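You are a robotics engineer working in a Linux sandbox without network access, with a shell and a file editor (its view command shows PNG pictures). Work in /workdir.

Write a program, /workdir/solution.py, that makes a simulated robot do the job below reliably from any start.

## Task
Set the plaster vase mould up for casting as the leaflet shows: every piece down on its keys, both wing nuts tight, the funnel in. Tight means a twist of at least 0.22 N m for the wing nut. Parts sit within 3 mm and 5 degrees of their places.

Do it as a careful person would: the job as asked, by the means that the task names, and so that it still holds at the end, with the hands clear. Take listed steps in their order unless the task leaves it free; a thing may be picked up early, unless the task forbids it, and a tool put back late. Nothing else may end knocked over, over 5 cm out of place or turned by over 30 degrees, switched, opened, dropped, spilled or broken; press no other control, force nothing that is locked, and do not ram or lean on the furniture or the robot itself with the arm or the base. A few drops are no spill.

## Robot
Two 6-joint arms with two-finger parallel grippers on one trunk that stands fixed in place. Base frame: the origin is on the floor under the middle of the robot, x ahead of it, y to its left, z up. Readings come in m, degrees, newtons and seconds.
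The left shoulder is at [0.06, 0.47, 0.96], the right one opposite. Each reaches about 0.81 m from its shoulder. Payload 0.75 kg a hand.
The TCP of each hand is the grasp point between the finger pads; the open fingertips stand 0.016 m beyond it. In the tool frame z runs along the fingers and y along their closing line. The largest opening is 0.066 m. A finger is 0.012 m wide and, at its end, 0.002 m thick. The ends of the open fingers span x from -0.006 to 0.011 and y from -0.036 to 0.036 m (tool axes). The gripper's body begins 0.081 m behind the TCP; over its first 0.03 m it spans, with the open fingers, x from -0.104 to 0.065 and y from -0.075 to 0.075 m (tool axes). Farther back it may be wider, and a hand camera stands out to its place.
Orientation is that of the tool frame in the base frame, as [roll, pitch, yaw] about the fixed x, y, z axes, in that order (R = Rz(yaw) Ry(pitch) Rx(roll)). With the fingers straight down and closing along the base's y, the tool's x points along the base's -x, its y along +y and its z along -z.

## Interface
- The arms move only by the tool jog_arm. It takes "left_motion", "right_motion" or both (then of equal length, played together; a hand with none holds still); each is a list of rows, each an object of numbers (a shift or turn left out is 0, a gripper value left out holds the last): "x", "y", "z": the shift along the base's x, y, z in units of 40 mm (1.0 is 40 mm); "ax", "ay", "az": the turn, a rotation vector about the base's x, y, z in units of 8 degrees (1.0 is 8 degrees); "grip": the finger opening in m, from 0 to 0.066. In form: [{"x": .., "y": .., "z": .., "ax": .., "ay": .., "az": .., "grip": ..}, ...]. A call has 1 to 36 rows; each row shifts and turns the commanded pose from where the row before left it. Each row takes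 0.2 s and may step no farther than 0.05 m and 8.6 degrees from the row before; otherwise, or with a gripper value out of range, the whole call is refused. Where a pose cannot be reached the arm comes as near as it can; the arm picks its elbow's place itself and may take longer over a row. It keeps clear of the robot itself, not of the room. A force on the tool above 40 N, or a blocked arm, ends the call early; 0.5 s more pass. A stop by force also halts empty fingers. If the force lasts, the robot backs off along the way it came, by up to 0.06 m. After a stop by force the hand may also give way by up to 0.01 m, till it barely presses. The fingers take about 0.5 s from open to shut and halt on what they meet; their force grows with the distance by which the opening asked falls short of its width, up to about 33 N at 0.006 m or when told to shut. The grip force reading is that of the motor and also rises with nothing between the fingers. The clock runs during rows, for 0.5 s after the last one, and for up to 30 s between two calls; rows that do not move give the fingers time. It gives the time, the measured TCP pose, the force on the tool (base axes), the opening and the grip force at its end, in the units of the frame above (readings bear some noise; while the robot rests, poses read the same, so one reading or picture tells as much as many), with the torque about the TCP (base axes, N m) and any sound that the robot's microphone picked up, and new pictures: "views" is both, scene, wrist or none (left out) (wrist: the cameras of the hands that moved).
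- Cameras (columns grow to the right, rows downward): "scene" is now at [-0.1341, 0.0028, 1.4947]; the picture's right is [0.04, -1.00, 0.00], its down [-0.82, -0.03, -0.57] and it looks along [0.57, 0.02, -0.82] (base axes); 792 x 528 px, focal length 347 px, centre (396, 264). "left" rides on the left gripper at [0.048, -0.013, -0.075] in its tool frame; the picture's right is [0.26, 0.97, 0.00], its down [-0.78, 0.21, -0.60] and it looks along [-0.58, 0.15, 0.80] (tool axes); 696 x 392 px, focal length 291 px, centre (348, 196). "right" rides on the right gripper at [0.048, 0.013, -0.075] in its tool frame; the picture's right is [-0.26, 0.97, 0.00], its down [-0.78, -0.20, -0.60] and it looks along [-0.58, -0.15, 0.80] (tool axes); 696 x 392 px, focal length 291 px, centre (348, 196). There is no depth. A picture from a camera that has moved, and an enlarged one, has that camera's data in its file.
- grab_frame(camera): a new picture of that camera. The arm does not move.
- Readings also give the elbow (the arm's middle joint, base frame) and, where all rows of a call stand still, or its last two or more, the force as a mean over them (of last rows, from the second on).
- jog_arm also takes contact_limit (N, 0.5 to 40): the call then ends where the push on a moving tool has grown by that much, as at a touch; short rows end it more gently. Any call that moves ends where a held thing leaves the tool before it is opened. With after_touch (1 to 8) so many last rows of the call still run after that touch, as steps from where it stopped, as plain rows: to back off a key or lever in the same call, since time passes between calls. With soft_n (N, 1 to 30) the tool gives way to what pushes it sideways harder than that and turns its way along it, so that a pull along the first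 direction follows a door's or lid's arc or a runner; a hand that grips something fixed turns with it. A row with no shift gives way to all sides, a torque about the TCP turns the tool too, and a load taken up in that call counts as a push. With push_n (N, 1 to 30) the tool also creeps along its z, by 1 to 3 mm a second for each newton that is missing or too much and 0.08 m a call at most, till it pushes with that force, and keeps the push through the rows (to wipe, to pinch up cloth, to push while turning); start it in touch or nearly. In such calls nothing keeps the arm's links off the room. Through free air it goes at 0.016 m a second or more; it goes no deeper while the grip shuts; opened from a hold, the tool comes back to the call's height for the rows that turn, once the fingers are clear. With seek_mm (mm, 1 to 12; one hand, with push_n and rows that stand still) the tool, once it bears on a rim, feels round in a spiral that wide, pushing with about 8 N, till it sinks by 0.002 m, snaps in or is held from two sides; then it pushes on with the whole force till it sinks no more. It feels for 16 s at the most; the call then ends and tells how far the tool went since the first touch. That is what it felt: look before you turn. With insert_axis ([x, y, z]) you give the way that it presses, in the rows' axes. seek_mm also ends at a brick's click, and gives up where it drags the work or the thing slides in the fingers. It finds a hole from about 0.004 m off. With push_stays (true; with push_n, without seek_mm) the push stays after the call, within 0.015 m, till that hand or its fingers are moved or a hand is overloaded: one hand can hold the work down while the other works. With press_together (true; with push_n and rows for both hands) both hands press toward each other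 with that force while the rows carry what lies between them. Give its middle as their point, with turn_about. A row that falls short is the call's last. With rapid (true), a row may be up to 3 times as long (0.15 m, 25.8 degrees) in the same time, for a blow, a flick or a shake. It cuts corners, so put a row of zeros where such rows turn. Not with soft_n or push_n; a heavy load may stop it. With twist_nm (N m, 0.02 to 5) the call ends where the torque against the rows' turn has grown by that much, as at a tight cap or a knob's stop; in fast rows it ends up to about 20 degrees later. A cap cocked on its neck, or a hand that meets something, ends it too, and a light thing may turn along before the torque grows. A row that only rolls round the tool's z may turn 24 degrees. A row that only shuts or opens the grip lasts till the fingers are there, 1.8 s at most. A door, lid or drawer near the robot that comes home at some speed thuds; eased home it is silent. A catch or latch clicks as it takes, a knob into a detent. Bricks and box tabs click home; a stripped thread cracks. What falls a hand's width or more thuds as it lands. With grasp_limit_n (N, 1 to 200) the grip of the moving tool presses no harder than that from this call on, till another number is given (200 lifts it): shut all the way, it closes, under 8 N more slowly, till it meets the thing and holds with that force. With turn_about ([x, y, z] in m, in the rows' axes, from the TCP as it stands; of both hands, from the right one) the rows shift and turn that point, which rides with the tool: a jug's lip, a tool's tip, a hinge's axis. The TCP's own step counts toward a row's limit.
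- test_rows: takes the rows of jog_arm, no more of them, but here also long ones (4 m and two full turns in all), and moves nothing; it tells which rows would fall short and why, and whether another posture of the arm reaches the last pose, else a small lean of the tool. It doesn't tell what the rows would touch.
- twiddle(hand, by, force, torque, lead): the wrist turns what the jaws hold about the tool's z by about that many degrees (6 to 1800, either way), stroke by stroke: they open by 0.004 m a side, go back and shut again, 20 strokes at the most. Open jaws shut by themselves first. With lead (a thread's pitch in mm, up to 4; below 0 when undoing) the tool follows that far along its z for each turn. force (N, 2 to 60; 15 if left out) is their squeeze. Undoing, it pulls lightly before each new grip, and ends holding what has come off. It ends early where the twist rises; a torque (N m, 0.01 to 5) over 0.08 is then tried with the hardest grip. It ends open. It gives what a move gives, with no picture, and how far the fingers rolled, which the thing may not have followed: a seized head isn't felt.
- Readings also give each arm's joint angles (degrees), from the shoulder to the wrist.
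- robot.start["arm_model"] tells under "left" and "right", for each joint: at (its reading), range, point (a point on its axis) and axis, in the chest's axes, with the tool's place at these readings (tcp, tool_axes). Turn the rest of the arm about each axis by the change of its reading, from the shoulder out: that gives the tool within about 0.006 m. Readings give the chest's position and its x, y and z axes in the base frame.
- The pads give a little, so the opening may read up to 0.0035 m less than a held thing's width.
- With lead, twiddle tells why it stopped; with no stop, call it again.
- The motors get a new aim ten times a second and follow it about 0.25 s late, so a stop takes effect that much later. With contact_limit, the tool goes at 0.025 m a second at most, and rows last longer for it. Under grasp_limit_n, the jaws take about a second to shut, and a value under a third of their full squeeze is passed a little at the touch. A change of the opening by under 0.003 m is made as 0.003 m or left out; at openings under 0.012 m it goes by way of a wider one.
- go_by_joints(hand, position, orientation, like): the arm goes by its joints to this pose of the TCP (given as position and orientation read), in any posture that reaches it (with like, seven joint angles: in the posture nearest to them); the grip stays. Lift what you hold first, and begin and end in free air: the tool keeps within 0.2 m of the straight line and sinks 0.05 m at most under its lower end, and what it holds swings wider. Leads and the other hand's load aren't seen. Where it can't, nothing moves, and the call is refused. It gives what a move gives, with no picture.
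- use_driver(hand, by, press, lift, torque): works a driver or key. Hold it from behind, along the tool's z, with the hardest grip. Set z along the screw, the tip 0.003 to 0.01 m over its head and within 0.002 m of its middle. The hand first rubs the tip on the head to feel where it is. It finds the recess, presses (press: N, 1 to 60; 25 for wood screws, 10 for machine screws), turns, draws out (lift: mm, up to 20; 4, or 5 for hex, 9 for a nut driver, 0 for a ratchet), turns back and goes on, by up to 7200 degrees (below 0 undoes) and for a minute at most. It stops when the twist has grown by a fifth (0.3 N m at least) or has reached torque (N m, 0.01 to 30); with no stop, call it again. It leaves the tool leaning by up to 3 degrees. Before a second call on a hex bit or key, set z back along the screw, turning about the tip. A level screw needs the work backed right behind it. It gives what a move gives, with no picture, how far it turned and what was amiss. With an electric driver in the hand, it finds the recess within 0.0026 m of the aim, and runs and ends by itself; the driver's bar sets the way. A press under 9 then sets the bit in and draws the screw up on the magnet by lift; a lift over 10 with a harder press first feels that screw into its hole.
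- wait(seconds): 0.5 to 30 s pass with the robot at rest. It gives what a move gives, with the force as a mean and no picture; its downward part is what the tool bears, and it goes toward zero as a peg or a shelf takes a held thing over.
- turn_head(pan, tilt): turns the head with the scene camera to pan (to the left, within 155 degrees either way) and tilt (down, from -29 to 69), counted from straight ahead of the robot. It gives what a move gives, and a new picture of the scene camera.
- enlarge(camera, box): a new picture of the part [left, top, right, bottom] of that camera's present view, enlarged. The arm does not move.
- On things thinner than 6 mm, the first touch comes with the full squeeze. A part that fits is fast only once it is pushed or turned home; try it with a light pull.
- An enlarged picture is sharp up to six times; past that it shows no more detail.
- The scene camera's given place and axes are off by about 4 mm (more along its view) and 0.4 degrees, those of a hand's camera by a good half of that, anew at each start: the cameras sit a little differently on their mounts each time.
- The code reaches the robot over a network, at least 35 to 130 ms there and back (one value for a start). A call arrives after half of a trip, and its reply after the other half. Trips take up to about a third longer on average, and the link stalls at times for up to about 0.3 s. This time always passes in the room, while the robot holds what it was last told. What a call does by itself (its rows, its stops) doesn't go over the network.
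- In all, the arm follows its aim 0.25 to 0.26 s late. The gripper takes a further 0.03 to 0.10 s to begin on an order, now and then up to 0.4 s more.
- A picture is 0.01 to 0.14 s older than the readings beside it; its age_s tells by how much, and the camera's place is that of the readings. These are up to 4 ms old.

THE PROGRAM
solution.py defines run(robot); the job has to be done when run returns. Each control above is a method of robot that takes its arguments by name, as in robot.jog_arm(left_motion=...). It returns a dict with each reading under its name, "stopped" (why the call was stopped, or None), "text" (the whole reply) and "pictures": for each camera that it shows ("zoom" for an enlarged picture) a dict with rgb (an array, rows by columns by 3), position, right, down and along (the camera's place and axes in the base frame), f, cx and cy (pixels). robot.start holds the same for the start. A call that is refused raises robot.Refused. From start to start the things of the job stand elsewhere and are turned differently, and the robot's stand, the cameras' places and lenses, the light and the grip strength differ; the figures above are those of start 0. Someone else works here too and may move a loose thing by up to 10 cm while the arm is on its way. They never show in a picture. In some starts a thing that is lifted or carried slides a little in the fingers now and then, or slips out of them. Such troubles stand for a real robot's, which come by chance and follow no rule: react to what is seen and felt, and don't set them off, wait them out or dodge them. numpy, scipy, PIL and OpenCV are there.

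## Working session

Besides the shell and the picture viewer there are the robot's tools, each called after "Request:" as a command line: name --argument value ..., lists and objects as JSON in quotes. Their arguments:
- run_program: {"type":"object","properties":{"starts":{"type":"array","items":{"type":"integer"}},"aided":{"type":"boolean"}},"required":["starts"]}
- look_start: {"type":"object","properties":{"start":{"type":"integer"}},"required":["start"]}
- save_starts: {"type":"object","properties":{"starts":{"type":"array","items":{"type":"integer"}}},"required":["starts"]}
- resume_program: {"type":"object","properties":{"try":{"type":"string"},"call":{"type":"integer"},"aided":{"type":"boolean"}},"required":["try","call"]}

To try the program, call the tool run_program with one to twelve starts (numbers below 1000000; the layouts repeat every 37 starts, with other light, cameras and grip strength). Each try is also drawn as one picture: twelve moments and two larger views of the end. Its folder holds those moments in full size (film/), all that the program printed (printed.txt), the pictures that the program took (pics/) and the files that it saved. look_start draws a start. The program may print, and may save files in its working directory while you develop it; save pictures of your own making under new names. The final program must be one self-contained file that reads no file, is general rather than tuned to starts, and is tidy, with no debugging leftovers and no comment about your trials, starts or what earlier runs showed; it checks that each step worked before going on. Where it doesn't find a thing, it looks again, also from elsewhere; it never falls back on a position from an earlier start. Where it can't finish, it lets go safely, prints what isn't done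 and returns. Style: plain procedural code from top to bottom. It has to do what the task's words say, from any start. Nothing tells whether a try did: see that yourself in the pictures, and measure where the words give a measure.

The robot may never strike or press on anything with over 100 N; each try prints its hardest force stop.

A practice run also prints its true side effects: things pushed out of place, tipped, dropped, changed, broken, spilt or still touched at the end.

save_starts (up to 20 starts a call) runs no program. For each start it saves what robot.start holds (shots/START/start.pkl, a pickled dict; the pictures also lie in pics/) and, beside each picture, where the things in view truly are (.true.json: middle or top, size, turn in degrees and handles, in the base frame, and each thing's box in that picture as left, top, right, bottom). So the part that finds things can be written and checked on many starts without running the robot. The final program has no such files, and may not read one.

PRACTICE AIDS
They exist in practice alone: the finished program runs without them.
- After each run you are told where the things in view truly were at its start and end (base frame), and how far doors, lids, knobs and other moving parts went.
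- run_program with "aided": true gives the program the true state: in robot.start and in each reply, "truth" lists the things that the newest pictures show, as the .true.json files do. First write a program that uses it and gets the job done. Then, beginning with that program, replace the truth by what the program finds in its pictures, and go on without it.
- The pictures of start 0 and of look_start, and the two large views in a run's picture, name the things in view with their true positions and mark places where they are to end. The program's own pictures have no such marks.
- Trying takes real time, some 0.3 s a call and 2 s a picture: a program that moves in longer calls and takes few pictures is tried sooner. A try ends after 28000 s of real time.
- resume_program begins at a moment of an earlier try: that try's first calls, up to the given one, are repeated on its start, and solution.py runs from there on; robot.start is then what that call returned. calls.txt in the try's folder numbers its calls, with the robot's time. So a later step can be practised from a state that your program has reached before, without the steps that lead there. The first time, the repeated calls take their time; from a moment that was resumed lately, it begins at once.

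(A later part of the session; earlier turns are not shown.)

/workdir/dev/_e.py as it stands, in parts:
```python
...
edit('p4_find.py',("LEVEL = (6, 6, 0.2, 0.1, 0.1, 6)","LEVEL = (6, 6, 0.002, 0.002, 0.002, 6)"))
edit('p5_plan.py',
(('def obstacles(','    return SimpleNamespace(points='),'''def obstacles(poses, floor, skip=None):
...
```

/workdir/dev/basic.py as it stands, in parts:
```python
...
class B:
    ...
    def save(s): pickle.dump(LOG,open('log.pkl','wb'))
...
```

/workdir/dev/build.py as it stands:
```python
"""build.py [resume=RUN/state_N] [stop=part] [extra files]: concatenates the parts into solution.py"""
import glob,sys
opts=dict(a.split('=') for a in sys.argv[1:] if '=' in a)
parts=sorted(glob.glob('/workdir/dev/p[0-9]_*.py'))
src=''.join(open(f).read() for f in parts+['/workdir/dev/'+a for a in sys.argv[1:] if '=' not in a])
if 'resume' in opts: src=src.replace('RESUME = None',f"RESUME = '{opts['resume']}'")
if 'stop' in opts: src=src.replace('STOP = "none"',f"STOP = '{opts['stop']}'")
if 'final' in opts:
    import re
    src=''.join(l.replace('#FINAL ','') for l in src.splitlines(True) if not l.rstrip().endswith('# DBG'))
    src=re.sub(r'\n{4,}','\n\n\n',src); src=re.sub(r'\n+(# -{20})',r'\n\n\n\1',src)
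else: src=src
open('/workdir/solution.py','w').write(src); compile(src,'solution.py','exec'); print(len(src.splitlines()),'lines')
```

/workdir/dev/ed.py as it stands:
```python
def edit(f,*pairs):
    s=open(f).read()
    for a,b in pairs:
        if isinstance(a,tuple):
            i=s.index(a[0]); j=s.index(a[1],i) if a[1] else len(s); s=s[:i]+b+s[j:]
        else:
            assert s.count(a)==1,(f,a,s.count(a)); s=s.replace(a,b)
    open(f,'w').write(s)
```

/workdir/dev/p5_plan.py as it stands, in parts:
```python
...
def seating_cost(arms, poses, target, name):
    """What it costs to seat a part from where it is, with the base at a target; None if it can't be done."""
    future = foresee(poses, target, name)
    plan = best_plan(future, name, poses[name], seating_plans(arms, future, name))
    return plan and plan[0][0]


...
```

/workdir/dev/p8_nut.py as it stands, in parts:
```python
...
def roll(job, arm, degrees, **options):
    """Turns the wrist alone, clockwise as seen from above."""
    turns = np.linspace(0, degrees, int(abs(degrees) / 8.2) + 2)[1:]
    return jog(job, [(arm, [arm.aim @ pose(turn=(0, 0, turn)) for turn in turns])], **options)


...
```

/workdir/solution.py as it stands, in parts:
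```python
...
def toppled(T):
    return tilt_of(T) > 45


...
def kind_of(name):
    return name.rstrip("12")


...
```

```bash
cd /workdir/dev; grep -B9 -A8 "^SETBACK" ../runs/036_start252/dbg.txt | cut -c1-190; python3 - <<'E'
from ed import edit
edit('p5_plan.py',
('''    """What it costs to seat a part from where it is, with the base at a target; None if it can't be done."""
    future''','''    """What it costs to seat a part from where it is, with the base at a target; None if it can't be done.
    A fallen nut is stood up first, as it may roll."""
    if kind_of(name) == "nut" and toppled(poses[name]):
        return None
    future'''))
E
X=x_30.py python3 t_mock.py 30 | cut -c1-420; python3 build.py final=1; cd ..; awk 'length>120' solution.py | wc -l; grep -nE "DBG|dbg|show\(|pickle|open\(|#FINAL|checkpoint|keep_sight" solution.py; python3 -m pyflakes solution.py 2>&1 | head; python3 -c "import ast;ast.parse(open('/workdir/solution.py').read())"; cat dev/p8_nut.py | grep -v DBG
```

```text
   settle 1.7 [-0.7 -1.3 -0. ] [-0.2  0.  -0.3]
  reach base short -0.2 [ 1.5 -0.6 -0.2]
  grip base width 0.0071 32.9
  slid [[0.3, -0.2, 0.2, 0.1, 0.2, -0.1], [0.0, -0.4, 0.9, 0.3, -0.6, -0.5]]
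CALL 142 ['foot'] missing [] 316.9
SEAT foot left 3.3 316.9
   thing [15.1 -2.8  0. ] [ 0.   0.  -0.6] foot:0.22/166 blue1:0.97/189 pink1:0.90/21 bar:0.99/334 base:0.97/372 board:0.97/463
      [o022]
   sight 0.2 [-2.9 -0.7  0.4] [1.4 1.4 0.3] off [-0.  -0.1  0.5] [0.9 0.4 0.4] L
SETBACK 1 foot 332.2
  search foot 0.83 (array([0.339, 0.303, 0.76 ]), 90)
CALL 152 ['foot'] missing [] 342.7
SEAT foot left 3.4 342.7
   thing [-0.7 -0.5 -0. ] [0.  0.  0.2] foot:0.91/149 blue1:0.98/53 blue2:1.00/6 pink1:1.00/47 pink2:0.98/123 board:0.93/486
      [o023]
   sight 0.85 [-4.6 -1.8  0.7] [1.2 1.7 0.4] off [-1.8 -0.7  0.6] [0.8 0.6 0.5] L
   thing [0.3 0.5 0. ] [0. 0. 0.] foot:0.93/152 blue1:0.98/53 pink2:1.00/93 board:0.96/319
      [o024]
== 30
nut2 is tight, with a twist of 0.46 N m.
nut1 is tight, with a twist of 0.46 N m.
The mould is set up.
setbacks 0 rounds 21 t 1061
71 s ['FERRY nut1 right 8.5 [ 0.336 -0.123] [0. 0. 1.]  31', 'FERRY nut2 right 44.9 [ 0.536 -0.313] [ 0.  1. -0.]  78', 'FERRY nut2 right 4.5 [ 0.516 -0.323] [-0. -0.  1.]  123', 'SLIDE [0.43 0.02] 90 (array([0.43, 0.02]), 90) 166', 'SEAT foot left 3.3 221', 'SEAT blue1 left 0.7 266', 'SEAT blue2 left 0.4 308', 'SEAT pink1 left 0.9 353', 'SEAT pink2 left 0.7 398', 'SEAT top right 1.0 440', 'SEAT bar left 0.3 480', 'S
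2146 lines
0
python3.13: No module named pyflakes


# ---------------------------------------------------------------- the wing nuts
# One nut alone would lever the bar up, so both are run down before either is tightened.

NUT_OPENING, ROLL_END = 0.055, 165.0
THREAD, PITCH = 0.00725, 0.00125  # how far over its seat a nut meets the thread, and what a turn lowers it by
TWIST = 0.32  # N m, with a margin over what counts as tight


def nut_height(job, name):
    """How far a nut is over its seat: by the turns that it has made, as far as the pictures agree."""
    seen = job.poses[name][2, 3] - seat_of(job.poses, name)[2, 3]
    return float(np.clip(THREAD - PITCH * job.turned[name] / 360, seen - 0.0025, seen + 0.0025))


def over_nut(job, arm, name):
    """The tool's pose astride a nut's hub, with the fingertips just clear of the bar,
    and with room for the wrist to turn from there: clockwise, or the other way for a tight nut.
    Of the two ways round, it keeps the one that the hand is in already, if that will do."""
    nut, level = job.poses[name], seat_of(job.poses, name)[2, 3] + 0.0212
    sense = -arm.side if name in job.tight else arm.side

    def lost_room(goal):
        start = sense * posture(arm, as_read(arm, goal))[5]
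        kept = abs(start - sense * arm.angles[5]) < 45 and -30 < start < ROLL_END + 6
        return 0.0 if kept else (ROLL_END - start) % 360

    return min((upright((*nut[:2, 3], level), yaw_of(nut) + yaw) for yaw in (0, 180)), key=lost_room)


def roll(job, arm, degrees, **options):
    """Turns the wrist alone, clockwise as seen from above."""
    turns = np.linspace(0, degrees, int(abs(degrees) / 8.2) + 2)[1:]
    return jog(job, [(arm, [arm.aim @ pose(turn=(0, 0, turn)) for turn in turns])], **options)


def sight_nut(job, arm, name, again):
    return sight_thing(job, arm, name, again) and on_rod(job.poses, name)


def face_nut(job, arm, name):
    """Sets the open fingers astride a nut, by sight; tells whether they are there."""
    for _ in range(3):
        goal = over_nut(job, arm, name)
        if true_pose(arm)[2, 3] < goal[2, 3] - 0.002:
            back_off(job, arm, 0.005)
        if not (roll(job, arm, arm.side * (arm.angles[5] - posture(arm, as_read(arm, goal))[5]))
                and sight_nut(job, arm, name, True)):
            return False
        goal = over_nut(job, arm, name)
        shift, turn = gap(goal, true_pose(arm))
        if size(turn) < 45 and not settle(job, arm, goal, np.zeros((1, 3)), 0.0012):
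            return False
        if size(turn) < 45 and size(shift) < 0.008:
            return True
    return False


def leave_nut(job, arm, name, start):
    """Counts how far the wrist has turned a nut clockwise from a starting angle, and lets go of it."""
    turned = start - arm.side * arm.angles[5]
    job.poses[name] = job.poses[name] @ flat(0, 0, -PITCH * turned / 360, -turned)
    job.turned[name] += turned
    relax(job, arm)
    set_grip(job, [arm], NUT_OPENING)


def stroke(job, arm, name, degrees, step):
    """Grips a nut, turns it clockwise step by step and lets go. Gives the twist that ended the stroke, if one did."""
    set_grip(job, [arm], 0.0, grasp_limit_n=200)
    start, idle = arm.side * arm.angles[5], np.median(job.idle[name] or [0.05])
    left = min(degrees, start + ROLL_END) if abs(arm.width - FORMS[name]["dims"][1]) < 0.004 else 0
    twists, stiff = [0.0] * 3, False
    while left > 1 and not stiff:
        turn = min(left, step * (2 if twists[-1] < 0.4 * TWIST else 1))
        if not roll(job, arm, turn, twist_nm=TWIST):
            stiff, twist = "torque" in (job.reply["stopped"] or ""), TWIST
            break
        twist = -arm.read[:3, 2] @ job.reply[arm.name + "_moment"] - idle
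        twists.append(twist)
        left, stiff = left - turn, twist > TWIST or np.mean(twists[-3:]) > 0.85 * TWIST
    if name not in job.done:
        job.idle[name] += [reading + idle for reading in twists[3:]]
    leave_nut(job, arm, name, start)
    return twist if stiff else None


def run_down(job, arm, name):
    """Turns a nut down its rod till it all but touches the bar."""
    for _ in range(20):
        if not face_nut(job, arm, name):
            return False
        degrees = 360 * (nut_height(job, name) - 0.0008) / PITCH
        if degrees < 60 or stroke(job, arm, name, min(degrees, 180), 90):
            job.done.add(name)
            return True
    return False


def tighten(job, arm, name):
    """Turns a nut in short steps till it takes the twist, with the nut down on the bar."""
    for _ in range(10):
        if not face_nut(job, arm, name):
            return False
        twist = stroke(job, arm, name, 180, 8)
        if twist and nut_height(job, name) < 0.003:
            print(f"{name} is tight, with a twist of {twist:.2f} N m.")
            job.tight.add(name)
            return True
    return False


def slacken(job, arm, name):
    """Undoes a tight nut by about half a turn, and takes the hand away."""
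    if not face_nut(job, arm, name):
        return False
    job.tight.remove(name)
    set_grip(job, [arm], 0.0, grasp_limit_n=200)
    start = arm.side * arm.angles[5]
    undone = roll(job, arm, -min(180, ROLL_END - start))
    leave_nut(job, arm, name, start)
    back_off(job, arm)
    park(job, arm)
    return undone


def work_nut(job, name):
    """Goes to a nut that is on its rod, with the nearer hand, to run it down, to tighten it or to slacken it."""
    arm = max(job.arms, key=lambda arm: spare_reach(arm, upright(job.poses[name][:3, 3], 0)))
    set_grip(job, [arm], NUT_OPENING)
    if not (come_over(job, arm, over_nut(job, arm, name), 0.02) and sight_nut(job, arm, name, False)):
        return False
    goal = over_nut(job, arm, name)
    if size(gap(goal, true_pose(arm))[1]) < 45 and not glide(job, arm, level_with(arm, goal)):
        return False
    return (slacken if name in job.tight else tighten if name in job.done else run_down)(job, arm, name)
```

```bash
cd /workdir; cp solution.py final_v2.py; rm -rf dev_bak13; cp -r dev dev_bak13
```

```text
(no output)
```

Request:
run_program --starts '[34,35,36,61,67,69,50,57,149,156]'

```text
start 34: the program ran to its end; ended at 1396 s after 782 calls; force stops 0; side effects: none; picture: runs/037_start34/film.png
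truly, at the start (base frame, m): mould clamp base middle [0.48, 0.13, 0.834], turned -90.0 degrees; white mould foot middle [0.31, 0.396, 0.772], turned -174.0 degrees; blue mould half middle [0.44, 0.31, 0.781], turned -90.0 degrees; blue mould half middle [0.54, 0.41, 0.781], turned 0.0 degrees; pink mould half middle [0.54, 0.31, 0.781], turned 90.0 degrees; pink mould half middle [0.44, 0.41, 0.781], turned 0.0 degrees; yellow mould top middle [0.362, -0.213, 0.768], turned 140.0 degrees; wooden clamp bar middle [0.312, 0.116, 0.766], turned -58.0 degrees; green slip funnel middle [0.418, -0.028, 0.786], turned -162.0 degrees; wing nut middle [0.35, -0.105, 0.77], turned 55.0 degrees; wing nut middle [0.263, -0.123, 0.76], turned -140.0 degrees; mould ware board middle [0.44, 0.13, 0.763], turned -90.0 degrees; mould leaflet middle [0.734, 0.156, 0.883], turned -85.0 degrees
truly, at the end (base frame, m): mould clamp base middle [0.457, 0.158, 0.834], turned -122.0 degrees; white mould foot middle [0.458, 0.158, 0.786], turned 58.0 degrees; blue mould half middle [0.443, 0.135, 0.813], turned -123.0 degrees; blue mould half middle [0.473, 0.183, 0.813], turned 59.0 degrees; pink mould half middle [0.442, 0.135, 0.849], turned -123.0 degrees; pink mould half middle [0.472, 0.183, 0.849], turned 59.0 degrees; yellow mould top middle [0.456, 0.159, 0.872], turned 58.0 degrees; wooden clamp bar middle [0.456, 0.158, 0.886], turned -122.0 degrees; green slip funnel middle [0.456, 0.158, 0.894], turned -127.0 degrees; wing nut middle [0.417, 0.094, 0.902], turned 64.0 degrees; wing nut middle [0.498, 0.223, 0.902], turned 73.0 degrees; mould ware board middle [0.44, 0.13, 0.763], turned -90.0 degrees
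nut2 is tight, with a twist of 0.36 N m.
nut1 is tight, with a twist of 0.32 N m.
The mould is set up.

start 35: the program ran to its end; ended at 1413 s after 787 calls; force stops 0; side effects: none; picture: runs/037_start35/film.png
truly, at the start (base frame, m): mould clamp base middle [0.516, -0.002, 0.834], turned -90.0 degrees; white mould foot middle [0.328, 0.173, 0.772], turned -80.0 degrees; blue mould half middle [0.477, 0.178, 0.781], turned -90.0 degrees; blue mould half middle [0.577, 0.278, 0.781], turned 0.0 degrees; pink mould half middle [0.577, 0.178, 0.781], turned 90.0 degrees; pink mould half middle [0.477, 0.278, 0.781], turned 0.0 degrees; yellow mould top middle [0.575, -0.202, 0.768], turned -90.0 degrees; wooden clamp bar middle [0.376, -0.001, 0.766], turned -90.0 degrees; green slip funnel middle [0.527, -0.317, 0.786], turned 151.0 degrees; wing nut middle [0.334, -0.139, 0.77], turned 166.0 degrees; wing nut middle [0.383, -0.297, 0.77], turned 165.0 degrees; mould ware board middle [0.476, -0.002, 0.763], turned -90.0 degrees
truly, at the end (base frame, m): mould clamp base middle [0.391, 0.01, 0.834], turned -85.0 degrees; white mould foot middle [0.392, 0.009, 0.786], turned -85.0 degrees; blue mould half middle [0.395, -0.018, 0.813], turned -85.0 degrees; blue mould half middle [0.39, 0.038, 0.813], turned 95.0 degrees; pink mould half middle [0.394, -0.018, 0.849], turned -85.0 degrees; pink mould half middle [0.389, 0.038, 0.849], turned 95.0 degrees; yellow mould top middle [0.391, 0.011, 0.872], turned -85.0 degrees; wooden clamp bar middle [0.391, 0.01, 0.886], turned -85.0 degrees; green slip funnel middle [0.391, 0.011, 0.894], turned -157.0 degrees; wing nut middle [0.385, 0.085, 0.902], turned -138.0 degrees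; wing nut middle [0.398, -0.066, 0.902], turned 151.0 degrees
nut2 is tight, with a twist of 0.34 N m.
nut1 is tight, with a twist of 0.32 N m.
The mould is set up.

start 36: the program ran to its end; ended at 1499 s after 847 calls; force stops 0; side effects: none; picture: runs/037_start36/film.png
truly, at the start (base frame, m): mould clamp base middle [0.525, -0.079, 0.834], turned -90.0 degrees; white mould foot middle [0.358, -0.05, 0.772], turned 11.0 degrees; blue mould half middle [0.486, 0.101, 0.781], turned -90.0 degrees; blue mould half middle [0.587, 0.2, 0.781], turned 0.0 degrees; pink mould half middle [0.586, 0.1, 0.781], turned 90.0 degrees; pink mould half middle [0.487, 0.201, 0.781], turned 0.0 degrees; yellow mould top middle [0.593, -0.33, 0.768], turned 96.0 degrees; wooden clamp bar middle [0.318, -0.217, 0.763], turned -90.0 degrees; green slip funnel middle [0.41, -0.212, 0.786], turned -168.0 degrees; wing nut middle [0.516, -0.362, 0.77], turned 32.0 degrees; wing nut middle [0.462, -0.385, 0.77], turned 91.0 degrees; mould ware board middle [0.485, -0.079, 0.763], turned -90.0 degrees; mould leaflet middle [0.773, -0.03, 0.883], turned -94.0 degrees
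truly, at the end (base frame, m): mould clamp base middle [0.396, 0.002, 0.834], turned -93.0 degrees; white mould foot middle [0.395, 0.002, 0.786], turned 87.0 degrees; blue mould half middle [0.394, -0.027, 0.813], turned -93.0 degrees; blue mould half middle [0.397, 0.03, 0.813], turned 87.0 degrees; pink mould half middle [0.397, 0.03, 0.849], turned 88.0 degrees; pink mould half middle [0.394, -0.026, 0.849], turned -92.0 degrees; yellow mould top middle [0.395, 0.002, 0.872], turned 87.0 degrees; wooden clamp bar middle [0.395, 0.002, 0.886], turned -93.0 degrees; green slip funnel middle [0.395, 0.001, 0.894], turned -148.0 degrees; wing nut middle [0.4, 0.078, 0.902], turned 74.0 degrees; wing nut middle [0.392, -0.073, 0.902], turned 159.0 degrees
nut2 is tight, with a twist of 0.44 N m.
nut1 is tight, with a twist of 0.35 N m.
The mould is set up.

start 61: the program ran to its end; ended at 1465 s after 806 calls; force stops 0; side effects: none; picture: runs/037_start61/film.png
truly, at the start (base frame, m): mould clamp base middle [0.478, 0.121, 0.834], turned -2.0 degrees; white mould foot middle [0.363, 0.363, 0.772], turned -52.0 degrees; blue mould half middle [0.49, 0.26, 0.781], turned -90.0 degrees; blue mould half middle [0.59, 0.36, 0.781], turned 0.0 degrees; pink mould half middle [0.59, 0.26, 0.781], turned 90.0 degrees; pink mould half middle [0.49, 0.36, 0.781], turned 0.0 degrees; yellow mould top middle [0.337, -0.228, 0.768], turned -75.0 degrees; wooden clamp bar middle [0.325, 0.016, 0.764], turned -90.0 degrees; green slip funnel middle [0.461, -0.083, 0.786], turned 54.0 degrees; wing nut middle [0.608, -0.001, 0.77], turned 126.0 degrees; wing nut middle [0.513, 0.012, 0.77], turned -151.0 degrees; mould ware board middle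 [0.49, 0.08, 0.763], turned -90.0 degrees
truly, at the end (base frame, m): mould clamp base middle [0.447, 0.141, 0.834], turned 16.0 degrees; white mould foot middle [0.447, 0.141, 0.786], turned 16.0 degrees; blue mould half middle [0.42, 0.134, 0.813], turned -164.0 degrees; pink mould half middle [0.42, 0.134, 0.849], turned -164.0 degrees; yellow mould top middle [0.447, 0.142, 0.872], turned 16.0 degrees; wooden clamp bar middle [0.447, 0.143, 0.886], turned 16.0 degrees; green slip funnel middle [0.447, 0.143, 0.894], turned 127.0 degrees; wing nut middle [0.374, 0.12, 0.902], turned 78.0 degrees; wing nut middle [0.52, 0.163, 0.902], turned 132.0 degrees
nut2 is tight, with a twist of 0.41 N m.
nut1 is tight, with a twist of 0.32 N m.
A step toward seating funnel has not worked; looking again.
The mould is set up.

start 67: the program ran to its end; ended at 1497 s after 801 calls; force stops 0; side effects: none; picture: runs/037_start67/film.png
truly, at the start (base frame, m): mould clamp base middle [0.48, 0.03, 0.834], turned -90.0 degrees; white mould foot middle [0.34, 0.23, 0.772], turned -90.0 degrees; blue mould half middle [0.44, 0.21, 0.781], turned -90.0 degrees; blue mould half middle [0.54, 0.31, 0.781], turned 0.0 degrees; pink mould half middle [0.54, 0.21, 0.781], turned 90.0 degrees; pink mould half middle [0.44, 0.31, 0.781], turned 0.0 degrees; yellow mould top middle [0.422, -0.277, 0.768], turned -175.0 degrees; wooden clamp bar middle [0.302, 0.027, 0.766], turned 105.0 degrees; green slip funnel middle [0.413, -0.172, 0.786], turned -74.0 degrees; wing nut middle [0.575, -0.069, 0.77], turned 138.0 degrees; wing nut middle [0.252, -0.196, 0.757], turned -103.0 degrees; mould ware board middle [0.44, 0.03, 0.763], turned -90.0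 degrees; mould leaflet middle [0.725, 0.011, 0.883], turned -93.0 degrees
truly, at the end (base frame, m): mould clamp base middle [0.426, 0.013, 0.834], turned -95.0 degrees; white mould foot middle [0.426, 0.014, 0.786], turned -95.0 degrees; blue mould half middle [0.423, -0.015, 0.813], turned -95.0 degrees; blue mould half middle [0.427, 0.041, 0.813], turned 85.0 degrees; pink mould half middle [0.423, -0.015, 0.849], turned -95.0 degrees; pink mould half middle [0.427, 0.041, 0.849], turned 85.0 degrees; yellow mould top middle [0.425, 0.012, 0.872], turned -95.0 degrees; wooden clamp bar middle [0.427, 0.012, 0.886], turned 85.0 degrees; green slip funnel middle [0.426, 0.013, 0.894], turned -88.0 degrees; wing nut middle [0.432, 0.089, 0.902], turned 42.0 degrees; wing nut middle [0.419, -0.063, 0.902], turned 128.0 degrees
A step toward seating foot has not worked; looking again.
nut2 has left the hand.
nut2 is tight, with a twist of 0.35 N m.
nut1 is tight, with a twist of 0.35 N m.
The mould is set up.

start 69: the program ran to its end; ended at 1349 s after 747 calls; force stops 0; side effects: none; picture: runs/037_start69/film.png
truly, at the start (base frame, m): mould clamp base middle [0.473, 0.048, 0.834], turned -90.0 degrees; white mould foot middle [0.334, 0.249, 0.772], turned -90.0 degrees; blue mould half middle [0.434, 0.228, 0.781], turned -90.0 degrees; blue mould half middle [0.534, 0.328, 0.781], turned 0.0 degrees; pink mould half middle [0.534, 0.228, 0.781], turned 90.0 degrees; pink mould half middle [0.434, 0.328, 0.781], turned 0.0 degrees; yellow mould top middle [0.406, -0.258, 0.768], turned -72.0 degrees; wooden clamp bar middle [0.331, 0.065, 0.766], turned -105.0 degrees; green slip funnel middle [0.424, -0.111, 0.786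], turned -78.0 degrees; wing nut middle [0.525, -0.251, 0.77], turned -111.0 degrees; wing nut middle [0.302, -0.098, 0.77], turned -72.0 degrees; mould ware board middle [0.433, 0.048, 0.763], turned -90.0 degrees; mould leaflet middle [0.722, 0.003, 0.883], turned -93.0 degrees
truly, at the end (base frame, m): mould clamp base middle [0.388, 0.038, 0.834], turned -92.0 degrees; white mould foot middle [0.389, 0.038, 0.786], turned -92.0 degrees; blue mould half middle [0.387, 0.009, 0.813], turned -92.0 degrees; blue mould half middle [0.389, 0.066, 0.813], turned 88.0 degrees; pink mould half middle [0.388, 0.01, 0.849], turned -92.0 degrees; pink mould half middle [0.389, 0.066, 0.849], turned 88.0 degrees; yellow mould top middle [0.388, 0.038, 0.872], turned -92.0 degrees; wooden clamp bar middle [0.388, 0.039, 0.886], turned -92.0 degrees; green slip funnel middle [0.389, 0.039, 0.894], turned -130.0 degrees; wing nut middle [0.386, -0.038, 0.902], turned 129.0 degrees; wing nut middle [0.391, 0.114, 0.902], turned -101.0 degrees
nut2 is tight, with a twist of 0.35 N m.
nut1 is tight, with a twist of 0.36 N m.
The mould is set up.

start 50: the program ran to its end; ended at 1592 s after 863 calls; force stops 0; side effects: none; picture: runs/037_start50/film.png
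truly, at the start (base frame, m): mould clamp base middle [0.526, -0.023, 0.834], turned -90.0 degrees; white mould foot middle [0.387, 0.178, 0.772], turned -90.0 degrees; blue mould half middle [0.487, 0.157, 0.781], turned -90.0 degrees; blue mould half middle [0.587, 0.257, 0.781], turned 0.0 degrees; pink mould half middle [0.587, 0.157, 0.781], turned 90.0 degrees; pink mould half middle [0.487, 0.257, 0.781], turned 0.0 degrees; yellow mould top middle [0.542, -0.312, 0.768], turned -11.0 degrees; wooden clamp bar middle [0.386, -0.022, 0.766], turned -90.0 degrees; green slip funnel middle [0.393, -0.37, 0.786], turned 27.0 degrees; wing nut middle [0.437, -0.156, 0.77], turned 120.0 degrees; wing nut middle [0.447, -0.282, 0.77], turned -52.0 degrees; mould ware board middle [0.486, -0.023, 0.763], turned -90.0 degrees
truly, at the end (base frame, m): mould clamp base middle [0.384, -0.012, 0.834], turned -88.0 degrees; white mould foot middle [0.384, -0.012, 0.786], turned -88.0 degrees; blue mould half middle [0.385, -0.04, 0.813], turned -89.0 degrees; blue mould half middle [0.382, 0.016, 0.813], turned 92.0 degrees; pink mould half middle [0.383, 0.016, 0.849], turned 92.0 degrees; pink mould half middle [0.385, -0.04, 0.849], turned -89.0 degrees; yellow mould top middle [0.383, -0.012, 0.872], turned 92.0 degrees; wooden clamp bar middle [0.383, -0.011, 0.886], turned -88.0 degrees; green slip funnel middle [0.384, -0.012, 0.894], turned 52.0 degrees; wing nut middle [0.382, 0.064, 0.902], turned 58.0 degrees; wing nut middle [0.386, -0.087, 0.902], turned -132.0 degrees
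A step toward seating foot has not worked; looking again.
foot has left the hand.
A step toward seating pink2 has not worked; looking again.
pink2 has left the hand.
A step toward seating pink2 has not worked; looking again.
pink2 has left the hand.
A step toward seating pink2 has not worked; looking again.
pink2 has left the hand.
nut2 is tight, with a twist of 0.31 N m.
nut1 is tight, with a twist of 0.31 N m.
The mould is set up.

start 57: the program ran to its end; ended at 1623 s after 933 calls; force stops 0; side effects: none; picture: runs/037_start57/film.png
truly, at the start (base frame, m): mould clamp base middle [0.523, 0.066, 0.834], turned -90.0 degrees; white mould foot middle [0.363, 0.356, 0.772], turned 157.0 degrees; blue mould half middle [0.482, 0.246, 0.781], turned -90.0 degrees; blue mould half middle [0.582, 0.346, 0.781], turned 0.0 degrees; pink mould half middle [0.582, 0.246, 0.781], turned 90.0 degrees; pink mould half middle [0.482, 0.346, 0.781], turned 0.0 degrees; yellow mould top middle [0.567, -0.191, 0.768], turned 101.0 degrees; wooden clamp bar middle [0.383, 0.066, 0.766], turned -90.0 degrees; green slip funnel middle [0.42, -0.082, 0.786], turned 80.0 degrees; wing nut middle [0.33, -0.16, 0.77], turned 53.0 degrees; wing nut middle [0.324, -0.079, 0.77], turned 141.0 degrees; mould ware board middle [0.483, 0.066, 0.763], turned -90.0 degrees
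truly, at the end (base frame, m): mould clamp base middle [0.396, 0.068, 0.834], turned -90.0 degrees; white mould foot middle [0.397, 0.067, 0.786], turned 90.0 degrees; blue mould half middle [0.398, 0.039, 0.813], turned -90.0 degrees; blue mould half middle [0.397, 0.096, 0.813], turned 90.0 degrees; pink mould half middle [0.397, 0.039, 0.849], turned -90.0 degrees; pink mould half middle [0.397, 0.096, 0.849], turned 91.0 degrees; yellow mould top middle [0.397, 0.068, 0.872], turned 90.0 degrees; wooden clamp bar middle [0.397, 0.068, 0.886], turned -90.0 degrees; green slip funnel middle [0.396, 0.068, 0.894], turned 68.0 degrees; wing nut middle [0.397, -0.008, 0.902], turned 106.0 degrees; wing nut middle [0.396, 0.144, 0.902], turned 62.0 degrees
A step toward seating foot has not worked; looking again.
bar has left the hand.
A step toward seating blue1 has not worked; looking again.
blue1 has left the hand.
nut2 is tight, with a twist of 0.32 N m.
nut1 is tight, with a twist of 0.30 N m.
A step toward seating funnel has not worked; looking again.
funnel has left the hand.
A step toward seating funnel has not worked; looking again.
The mould is set up.

start 149: the program ran to its end; ended at 1380 s after 767 calls; force stops 0; side effects: none; picture: runs/037_start149/film.png
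truly, at the start (base frame, m): mould clamp base middle [0.526, 0.091, 0.834], turned -90.0 degrees; white mould foot middle [0.342, 0.229, 0.772], turned -64.0 degrees; blue mould half middle [0.485, 0.27, 0.781], turned -90.0 degrees; blue mould half middle [0.584, 0.371, 0.781], turned 0.0 degrees; pink mould half middle [0.585, 0.271, 0.781], turned 90.0 degrees; pink mould half middle [0.484, 0.37, 0.781], turned 0.0 degrees; yellow mould top middle [0.585, -0.206, 0.768], turned -3.0 degrees; wooden clamp bar middle [0.334, 0.017, 0.766], turned -98.0 degrees; green slip funnel middle [0.597, -0.062, 0.786], turned -77.0 degrees; wing nut middle [0.427, -0.095, 0.77], turned 151.0 degrees; wing nut middle [0.473, -0.211, 0.77], turned -8.0 degrees; mould ware board middle [0.486, 0.09, 0.763], turned -90.0 degrees
truly, at the end (base frame, m): mould clamp base middle [0.397, 0.044, 0.834], turned -94.0 degrees; white mould foot middle [0.397, 0.043, 0.786], turned -94.0 degrees; blue mould half middle [0.395, 0.015, 0.813], turned -94.0 degrees; blue mould half middle [0.398, 0.072, 0.813], turned 86.0 degrees; pink mould half middle [0.394, 0.015, 0.849], turned -94.0 degrees; pink mould half middle [0.398, 0.072, 0.849], turned 87.0 degrees; yellow mould top middle [0.395, 0.043, 0.872], turned 87.0 degrees; wooden clamp bar middle [0.396, 0.043, 0.886], turned -94.0 degrees; green slip funnel middle [0.395, 0.043, 0.894], turned -27.0 degrees; wing nut middle [0.402, 0.119, 0.902], turned 163.0 degrees; wing nut middle [0.392, -0.032, 0.902], turned 78.0 degrees
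nut2 is tight, with a twist of 0.35 N m.
nut1 is tight, with a twist of 0.25 N m.
The mould is set up.

start 156: the program ran to its end; ended at 1578 s after 846 calls; force stops 1, the hardest at 40 N; side effects: none; picture: runs/037_start156/film.png
truly, at the start (base frame, m): mould clamp base middle [0.478, 0.008, 0.834], turned 96.0 degrees; white mould foot middle [0.358, 0.321, 0.772], turned 158.0 degrees; blue mould half middle [0.485, 0.201, 0.781], turned -91.0 degrees; blue mould half middle [0.587, 0.299, 0.781], turned -1.0 degrees; pink mould half middle [0.585, 0.199, 0.781], turned 89.0 degrees; pink mould half middle [0.487, 0.301, 0.781], turned -1.0 degrees; yellow mould top middle [0.576, -0.181, 0.768], turned -91.0 degrees; wooden clamp bar middle [0.357, 0.104, 0.766], turned -95.0 degrees; green slip funnel middle [0.411, -0.147, 0.786], turned 34.0 degrees; wing nut middle [0.322, -0.236, 0.77], turned 120.0 degrees; wing nut middle [0.495, -0.251, 0.77], turned -13.0 degrees; mould ware board middle [0.48, 0.021, 0.763], turned -91.0 degrees
truly, at the end (base frame, m): mould clamp base middle [0.404, 0.008, 0.834], turned 95.0 degrees; white mould foot middle [0.404, 0.008, 0.786], turned 95.0 degrees; blue mould half middle [0.406, -0.021, 0.813], turned -86.0 degrees; blue mould half middle [0.401, 0.035, 0.813], turned 95.0 degrees; pink mould half middle [0.406, -0.021, 0.849], turned -86.0 degrees; pink mould half middle [0.401, 0.036, 0.849], turned 95.0 degrees; yellow mould top middle [0.403, 0.008, 0.872], turned -86.0 degrees; wooden clamp bar middle [0.404, 0.008, 0.886], turned -85.0 degrees; green slip funnel middle [0.403, 0.008, 0.894], turned 39.0 degrees; wing nut middle [0.398, 0.084, 0.902], turned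 83.0 degrees; wing nut middle [0.41, -0.068, 0.902], turned -8.0 degrees
A step toward seating foot has not worked; looking again.
pink1 has left the hand.
A step toward seating nut2 has not worked; looking again.
nut2 is tight, with a twist of 0.43 N m.
nut1 is tight, with a twist of 0.37 N m.
The mould is set up.
```

```bash
cd /workdir; cmp solution.py final_v2.py && echo same; ls runs/037_start61 runs/037_start61/film; python3 - <<'E'
import numpy as np
# true end middles as reported by run_program: base(x,y,yaw), foot, blues, pinks, top, bar (x,y,yaw), funnel, nuts
D={34:[(457,158,-122),(458,158,58),(443,135,-123),(473,183,59),(442,135,-123),(472,183,59),(456,159,58),(456,158,-122),(456,158,None),(417,94,None),(498,223,None)],
35:[(391,10,-85),(392,9,-85),(395,-18,-85),(390,38,95),(394,-18,-85),(389,38,95),(391,11,-85),(391,10,-85),(391,11,None),(385,85,None),(398,-66,None)],
36:[(396,2,-93),(395,2,87),(394,-27,-93),(397,30,87),(397,30,88),(394,-26,-92),(395,2,87),(395,2,-93),(395,1,None),(400,78,None),(392,-73,None)],
61:[(447,141,16),(447,141,16),(420,134,-164),None,(420,134,-164),None,(447,142,16),(447,143,16),(447,143,None),(374,120,None),(520,163,None)],
67:[(426,13,-95),(426,14,-95),(423,-15,-95),(427,41,85),(423,-15,-95),(427,41,85),(425,12,-95),(427,12,85),(426,13,None),(432,89,None),(419,-63,None)],
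69:[(388,38,-92),(389,38,-92),(387,9,-92),(389,66,88),(388,10,-92),(389,66,88),(388,38,-92),(388,39,-92),(389,39,None),(386,-38,None),(391,114,None)],
50:[(384,-12,-88),(384,-12,-88),(385,-40,-89),(382,16,92),(383,16,92),(385,-40,-89),(383,-12,92),(383,-11,-88),(384,-12,None),(382,64,None),(386,-87,None)],
57:[(396,68,-90),(397,67,90),(398,39,-90),(397,96,90),(397,39,-90),(397,96,91),(397,68,90),(397,68,-90),(396,68,None),(397,-8,None),(396,144,None)],
149:[(397,44,-94),(397,43,-94),(395,15,-94),(398,72,86),(394,15,-94),(398,72,87),(395,43,87),(396,43,-94),(395,43,None),(402,119,None),(392,-32,None)],
156:[(404,8,95),(404,8,95),(406,-21,-86),(401,35,95),(406,-21,-86),(401,36,95),(403,8,-86),(404,8,-85),(403,8,None),(398,84,None),(410,-68,None)]}
R=[0,28,28,28,28,0,0,0,76,76]; N='foot blue blue pink pink top bar funnel nut nut'.split()
for s,(b,*P) in D.items():
    u=np.array([np.cos(np.radians(b[2])),np.sin(np.radians(b[2]))]); o=[]
    for n,r,p in zip(N,R,P):
        if p: o.append((min(np.hypot(*(np.array(p[:2])-b[:2]-k*r*u)) for k in(1,-1)),n,0 if p[2] is None else abs((p[2]-b[2]+90)%180-90)))
    print(s,'worst %.1f mm (%s)'%max(o)[:2],'worst turn',max(x[2] for x in o))
E
```

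```text
same
runs/037_start61:
calls.txt
film
film.png
pics
printed.txt
solution.py

runs/037_start61/film:
00_0s.png
01_49s.png
02_122s.png
03_181s.png
04_263s.png
05_337s.png
06_482s.png
07_601s.png
08_840s.png
09_1038s.png
10_1344s.png
11_1465s.png
34 worst 1.7 mm (blue) worst turn 1
35 worst 1.6 mm (blue) worst turn 0
36 worst 1.4 mm (funnel) worst turn 1
61 worst 2.0 mm (funnel) worst turn 0
67 worst 1.4 mm (pink) worst turn 0
69 worst 1.4 mm (funnel) worst turn 0
50 worst 1.4 mm (bar) worst turn 1
57 worst 2.2 mm (blue) worst turn 1
149 worst 2.2 mm (top) worst turn 1
156 worst 1.2 mm (pink) worst turn 1
```

View /workdir/runs/037_start61/film.png

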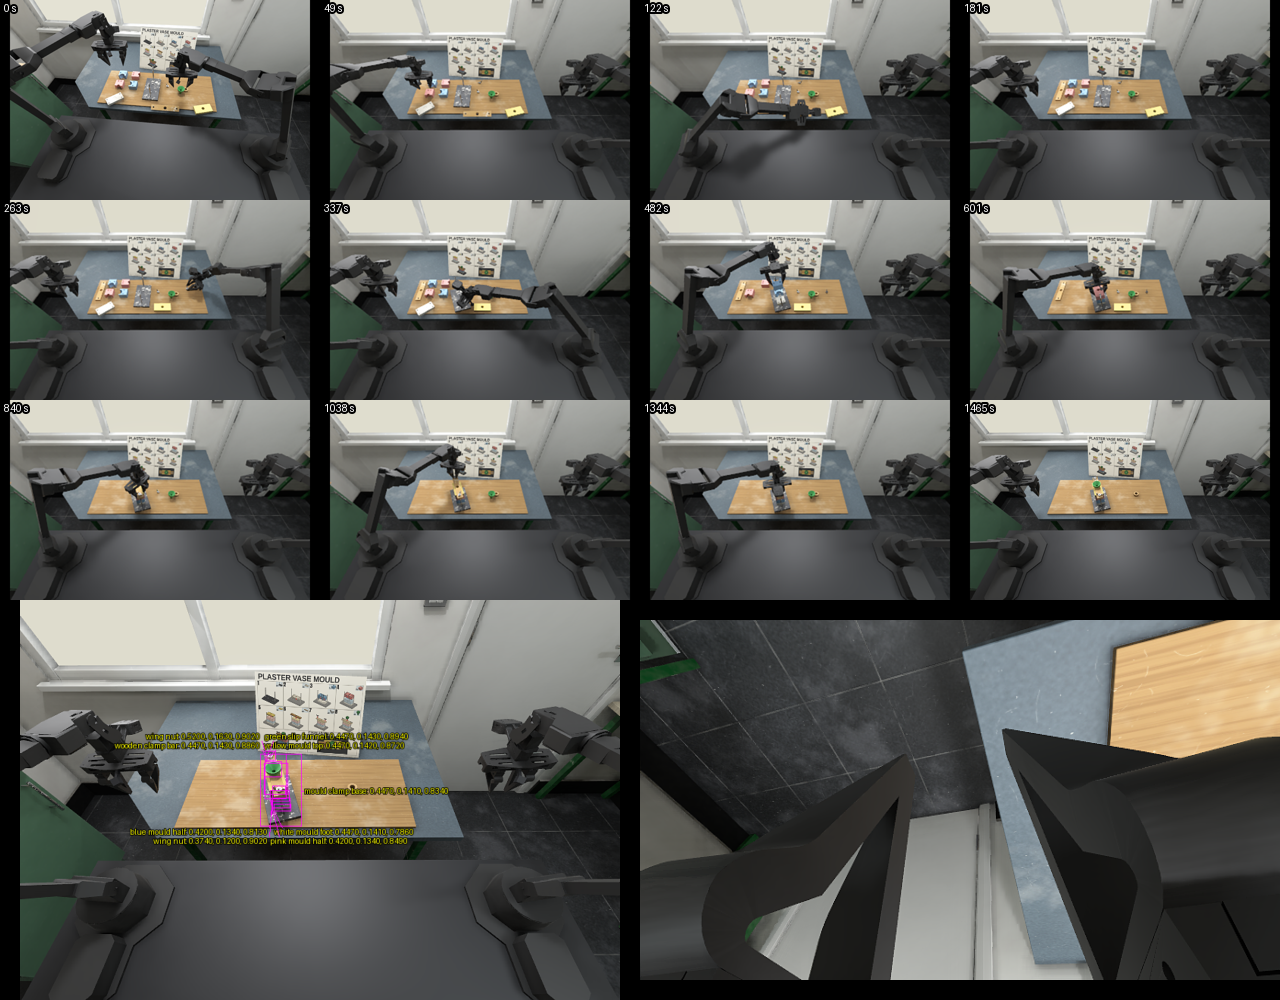

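```bash
cd /workdir && cmp solution.py final_v2.py && echo same && wc -l solution.py && ls -d runs/037_* && ls runs/037_start34 runs/037_start34/film && python3 - <<'E'
import glob
from PIL import Image, ImageDraw
ds=[f'runs/037_start{n}' for n in (34,35,36,61,67,69,50,57,149,156)]
for d in ds:
    im=Image.open(d+'/film.png'); print(d, im.size)
E
```

```text
same
2146 solution.py
runs/037_start149
runs/037_start156
runs/037_start34
runs/037_start35
runs/037_start36
runs/037_start50
runs/037_start57
runs/037_start61
runs/037_start67
runs/037_start69
runs/037_start34:
calls.txt
film
film.png
pics
printed.txt
solution.py

runs/037_start34/film:
00_0s.png
01_49s.png
02_118s.png
03_158s.png
04_235s.png
05_333s.png
06_464s.png
07_645s.png
08_893s.png
09_1052s.png
10_1230s.png
11_1396s.png
runs/037_start34 (1280, 1000)
runs/037_start35 (1280, 1000)
runs/037_start36 (1280, 1000)
runs/037_start61 (1280, 1000)
runs/037_start67 (1280, 1000)
runs/037_start69 (1280, 1000)
runs/037_start50 (1280, 1000)
runs/037_start57 (1280, 1000)
runs/037_start149 (1280, 1000)
runs/037_start156 (1280, 1000)
```

```bash
cd /workdir && python3 - <<'E'
from PIL import Image, ImageDraw
ns=(34,35,36,61,67,69,50,57,149,156)
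for k,part in enumerate((ns[:5],ns[5:])):
    rows=[]
    for n in part:
        im=Image.open(f'runs/037_start{n}/film.png').convert('RGB')
        c=im.crop((0,540,1280,1000)).resize((1000,360))
        ImageDraw.Draw(c).text((5,20),f'start {n}',fill=(255,0,0))
        rows.append(c)
    o=Image.new('RGB',(1000,360*len(rows)))
    for i,r in enumerate(rows): o.paste(r,(0,360*i))
    o.save(f'/tmp/ends_{k}.png')
E
for n in 34 35 36 61 67 69 50 57 149 156; do echo "== $n"; cmp solution.py runs/037_start$n/solution.py && echo same-file; tail -n 3 runs/037_start$n/printed.txt; done
```

```text
== 34
same-file
nut2 is tight, with a twist of 0.36 N m.
nut1 is tight, with a twist of 0.32 N m.
The mould is set up.
== 35
same-file
nut2 is tight, with a twist of 0.34 N m.
nut1 is tight, with a twist of 0.32 N m.
The mould is set up.
== 36
same-file
nut2 is tight, with a twist of 0.44 N m.
nut1 is tight, with a twist of 0.35 N m.
The mould is set up.
== 61
same-file
nut1 is tight, with a twist of 0.32 N m.
A step toward seating funnel has not worked; looking again.
The mould is set up.
== 67
same-file
nut2 is tight, with a twist of 0.35 N m.
nut1 is tight, with a twist of 0.35 N m.
The mould is set up.
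== 69
same-file
nut2 is tight, with a twist of 0.35 N m.
nut1 is tight, with a twist of 0.36 N m.
The mould is set up.
== 50
same-file
nut2 is tight, with a twist of 0.31 N m.
nut1 is tight, with a twist of 0.31 N m.
The mould is set up.
== 57
same-file
funnel has left the hand.
A step toward seating funnel has not worked; looking again.
The mould is set up.
== 149
same-file
nut2 is tight, with a twist of 0.35 N m.
nut1 is tight, with a twist of 0.25 N m.
The mould is set up.
== 156
same-file
nut2 is tight, with a twist of 0.43 N m.
nut1 is tight, with a twist of 0.37 N m.
The mould is set up.
```

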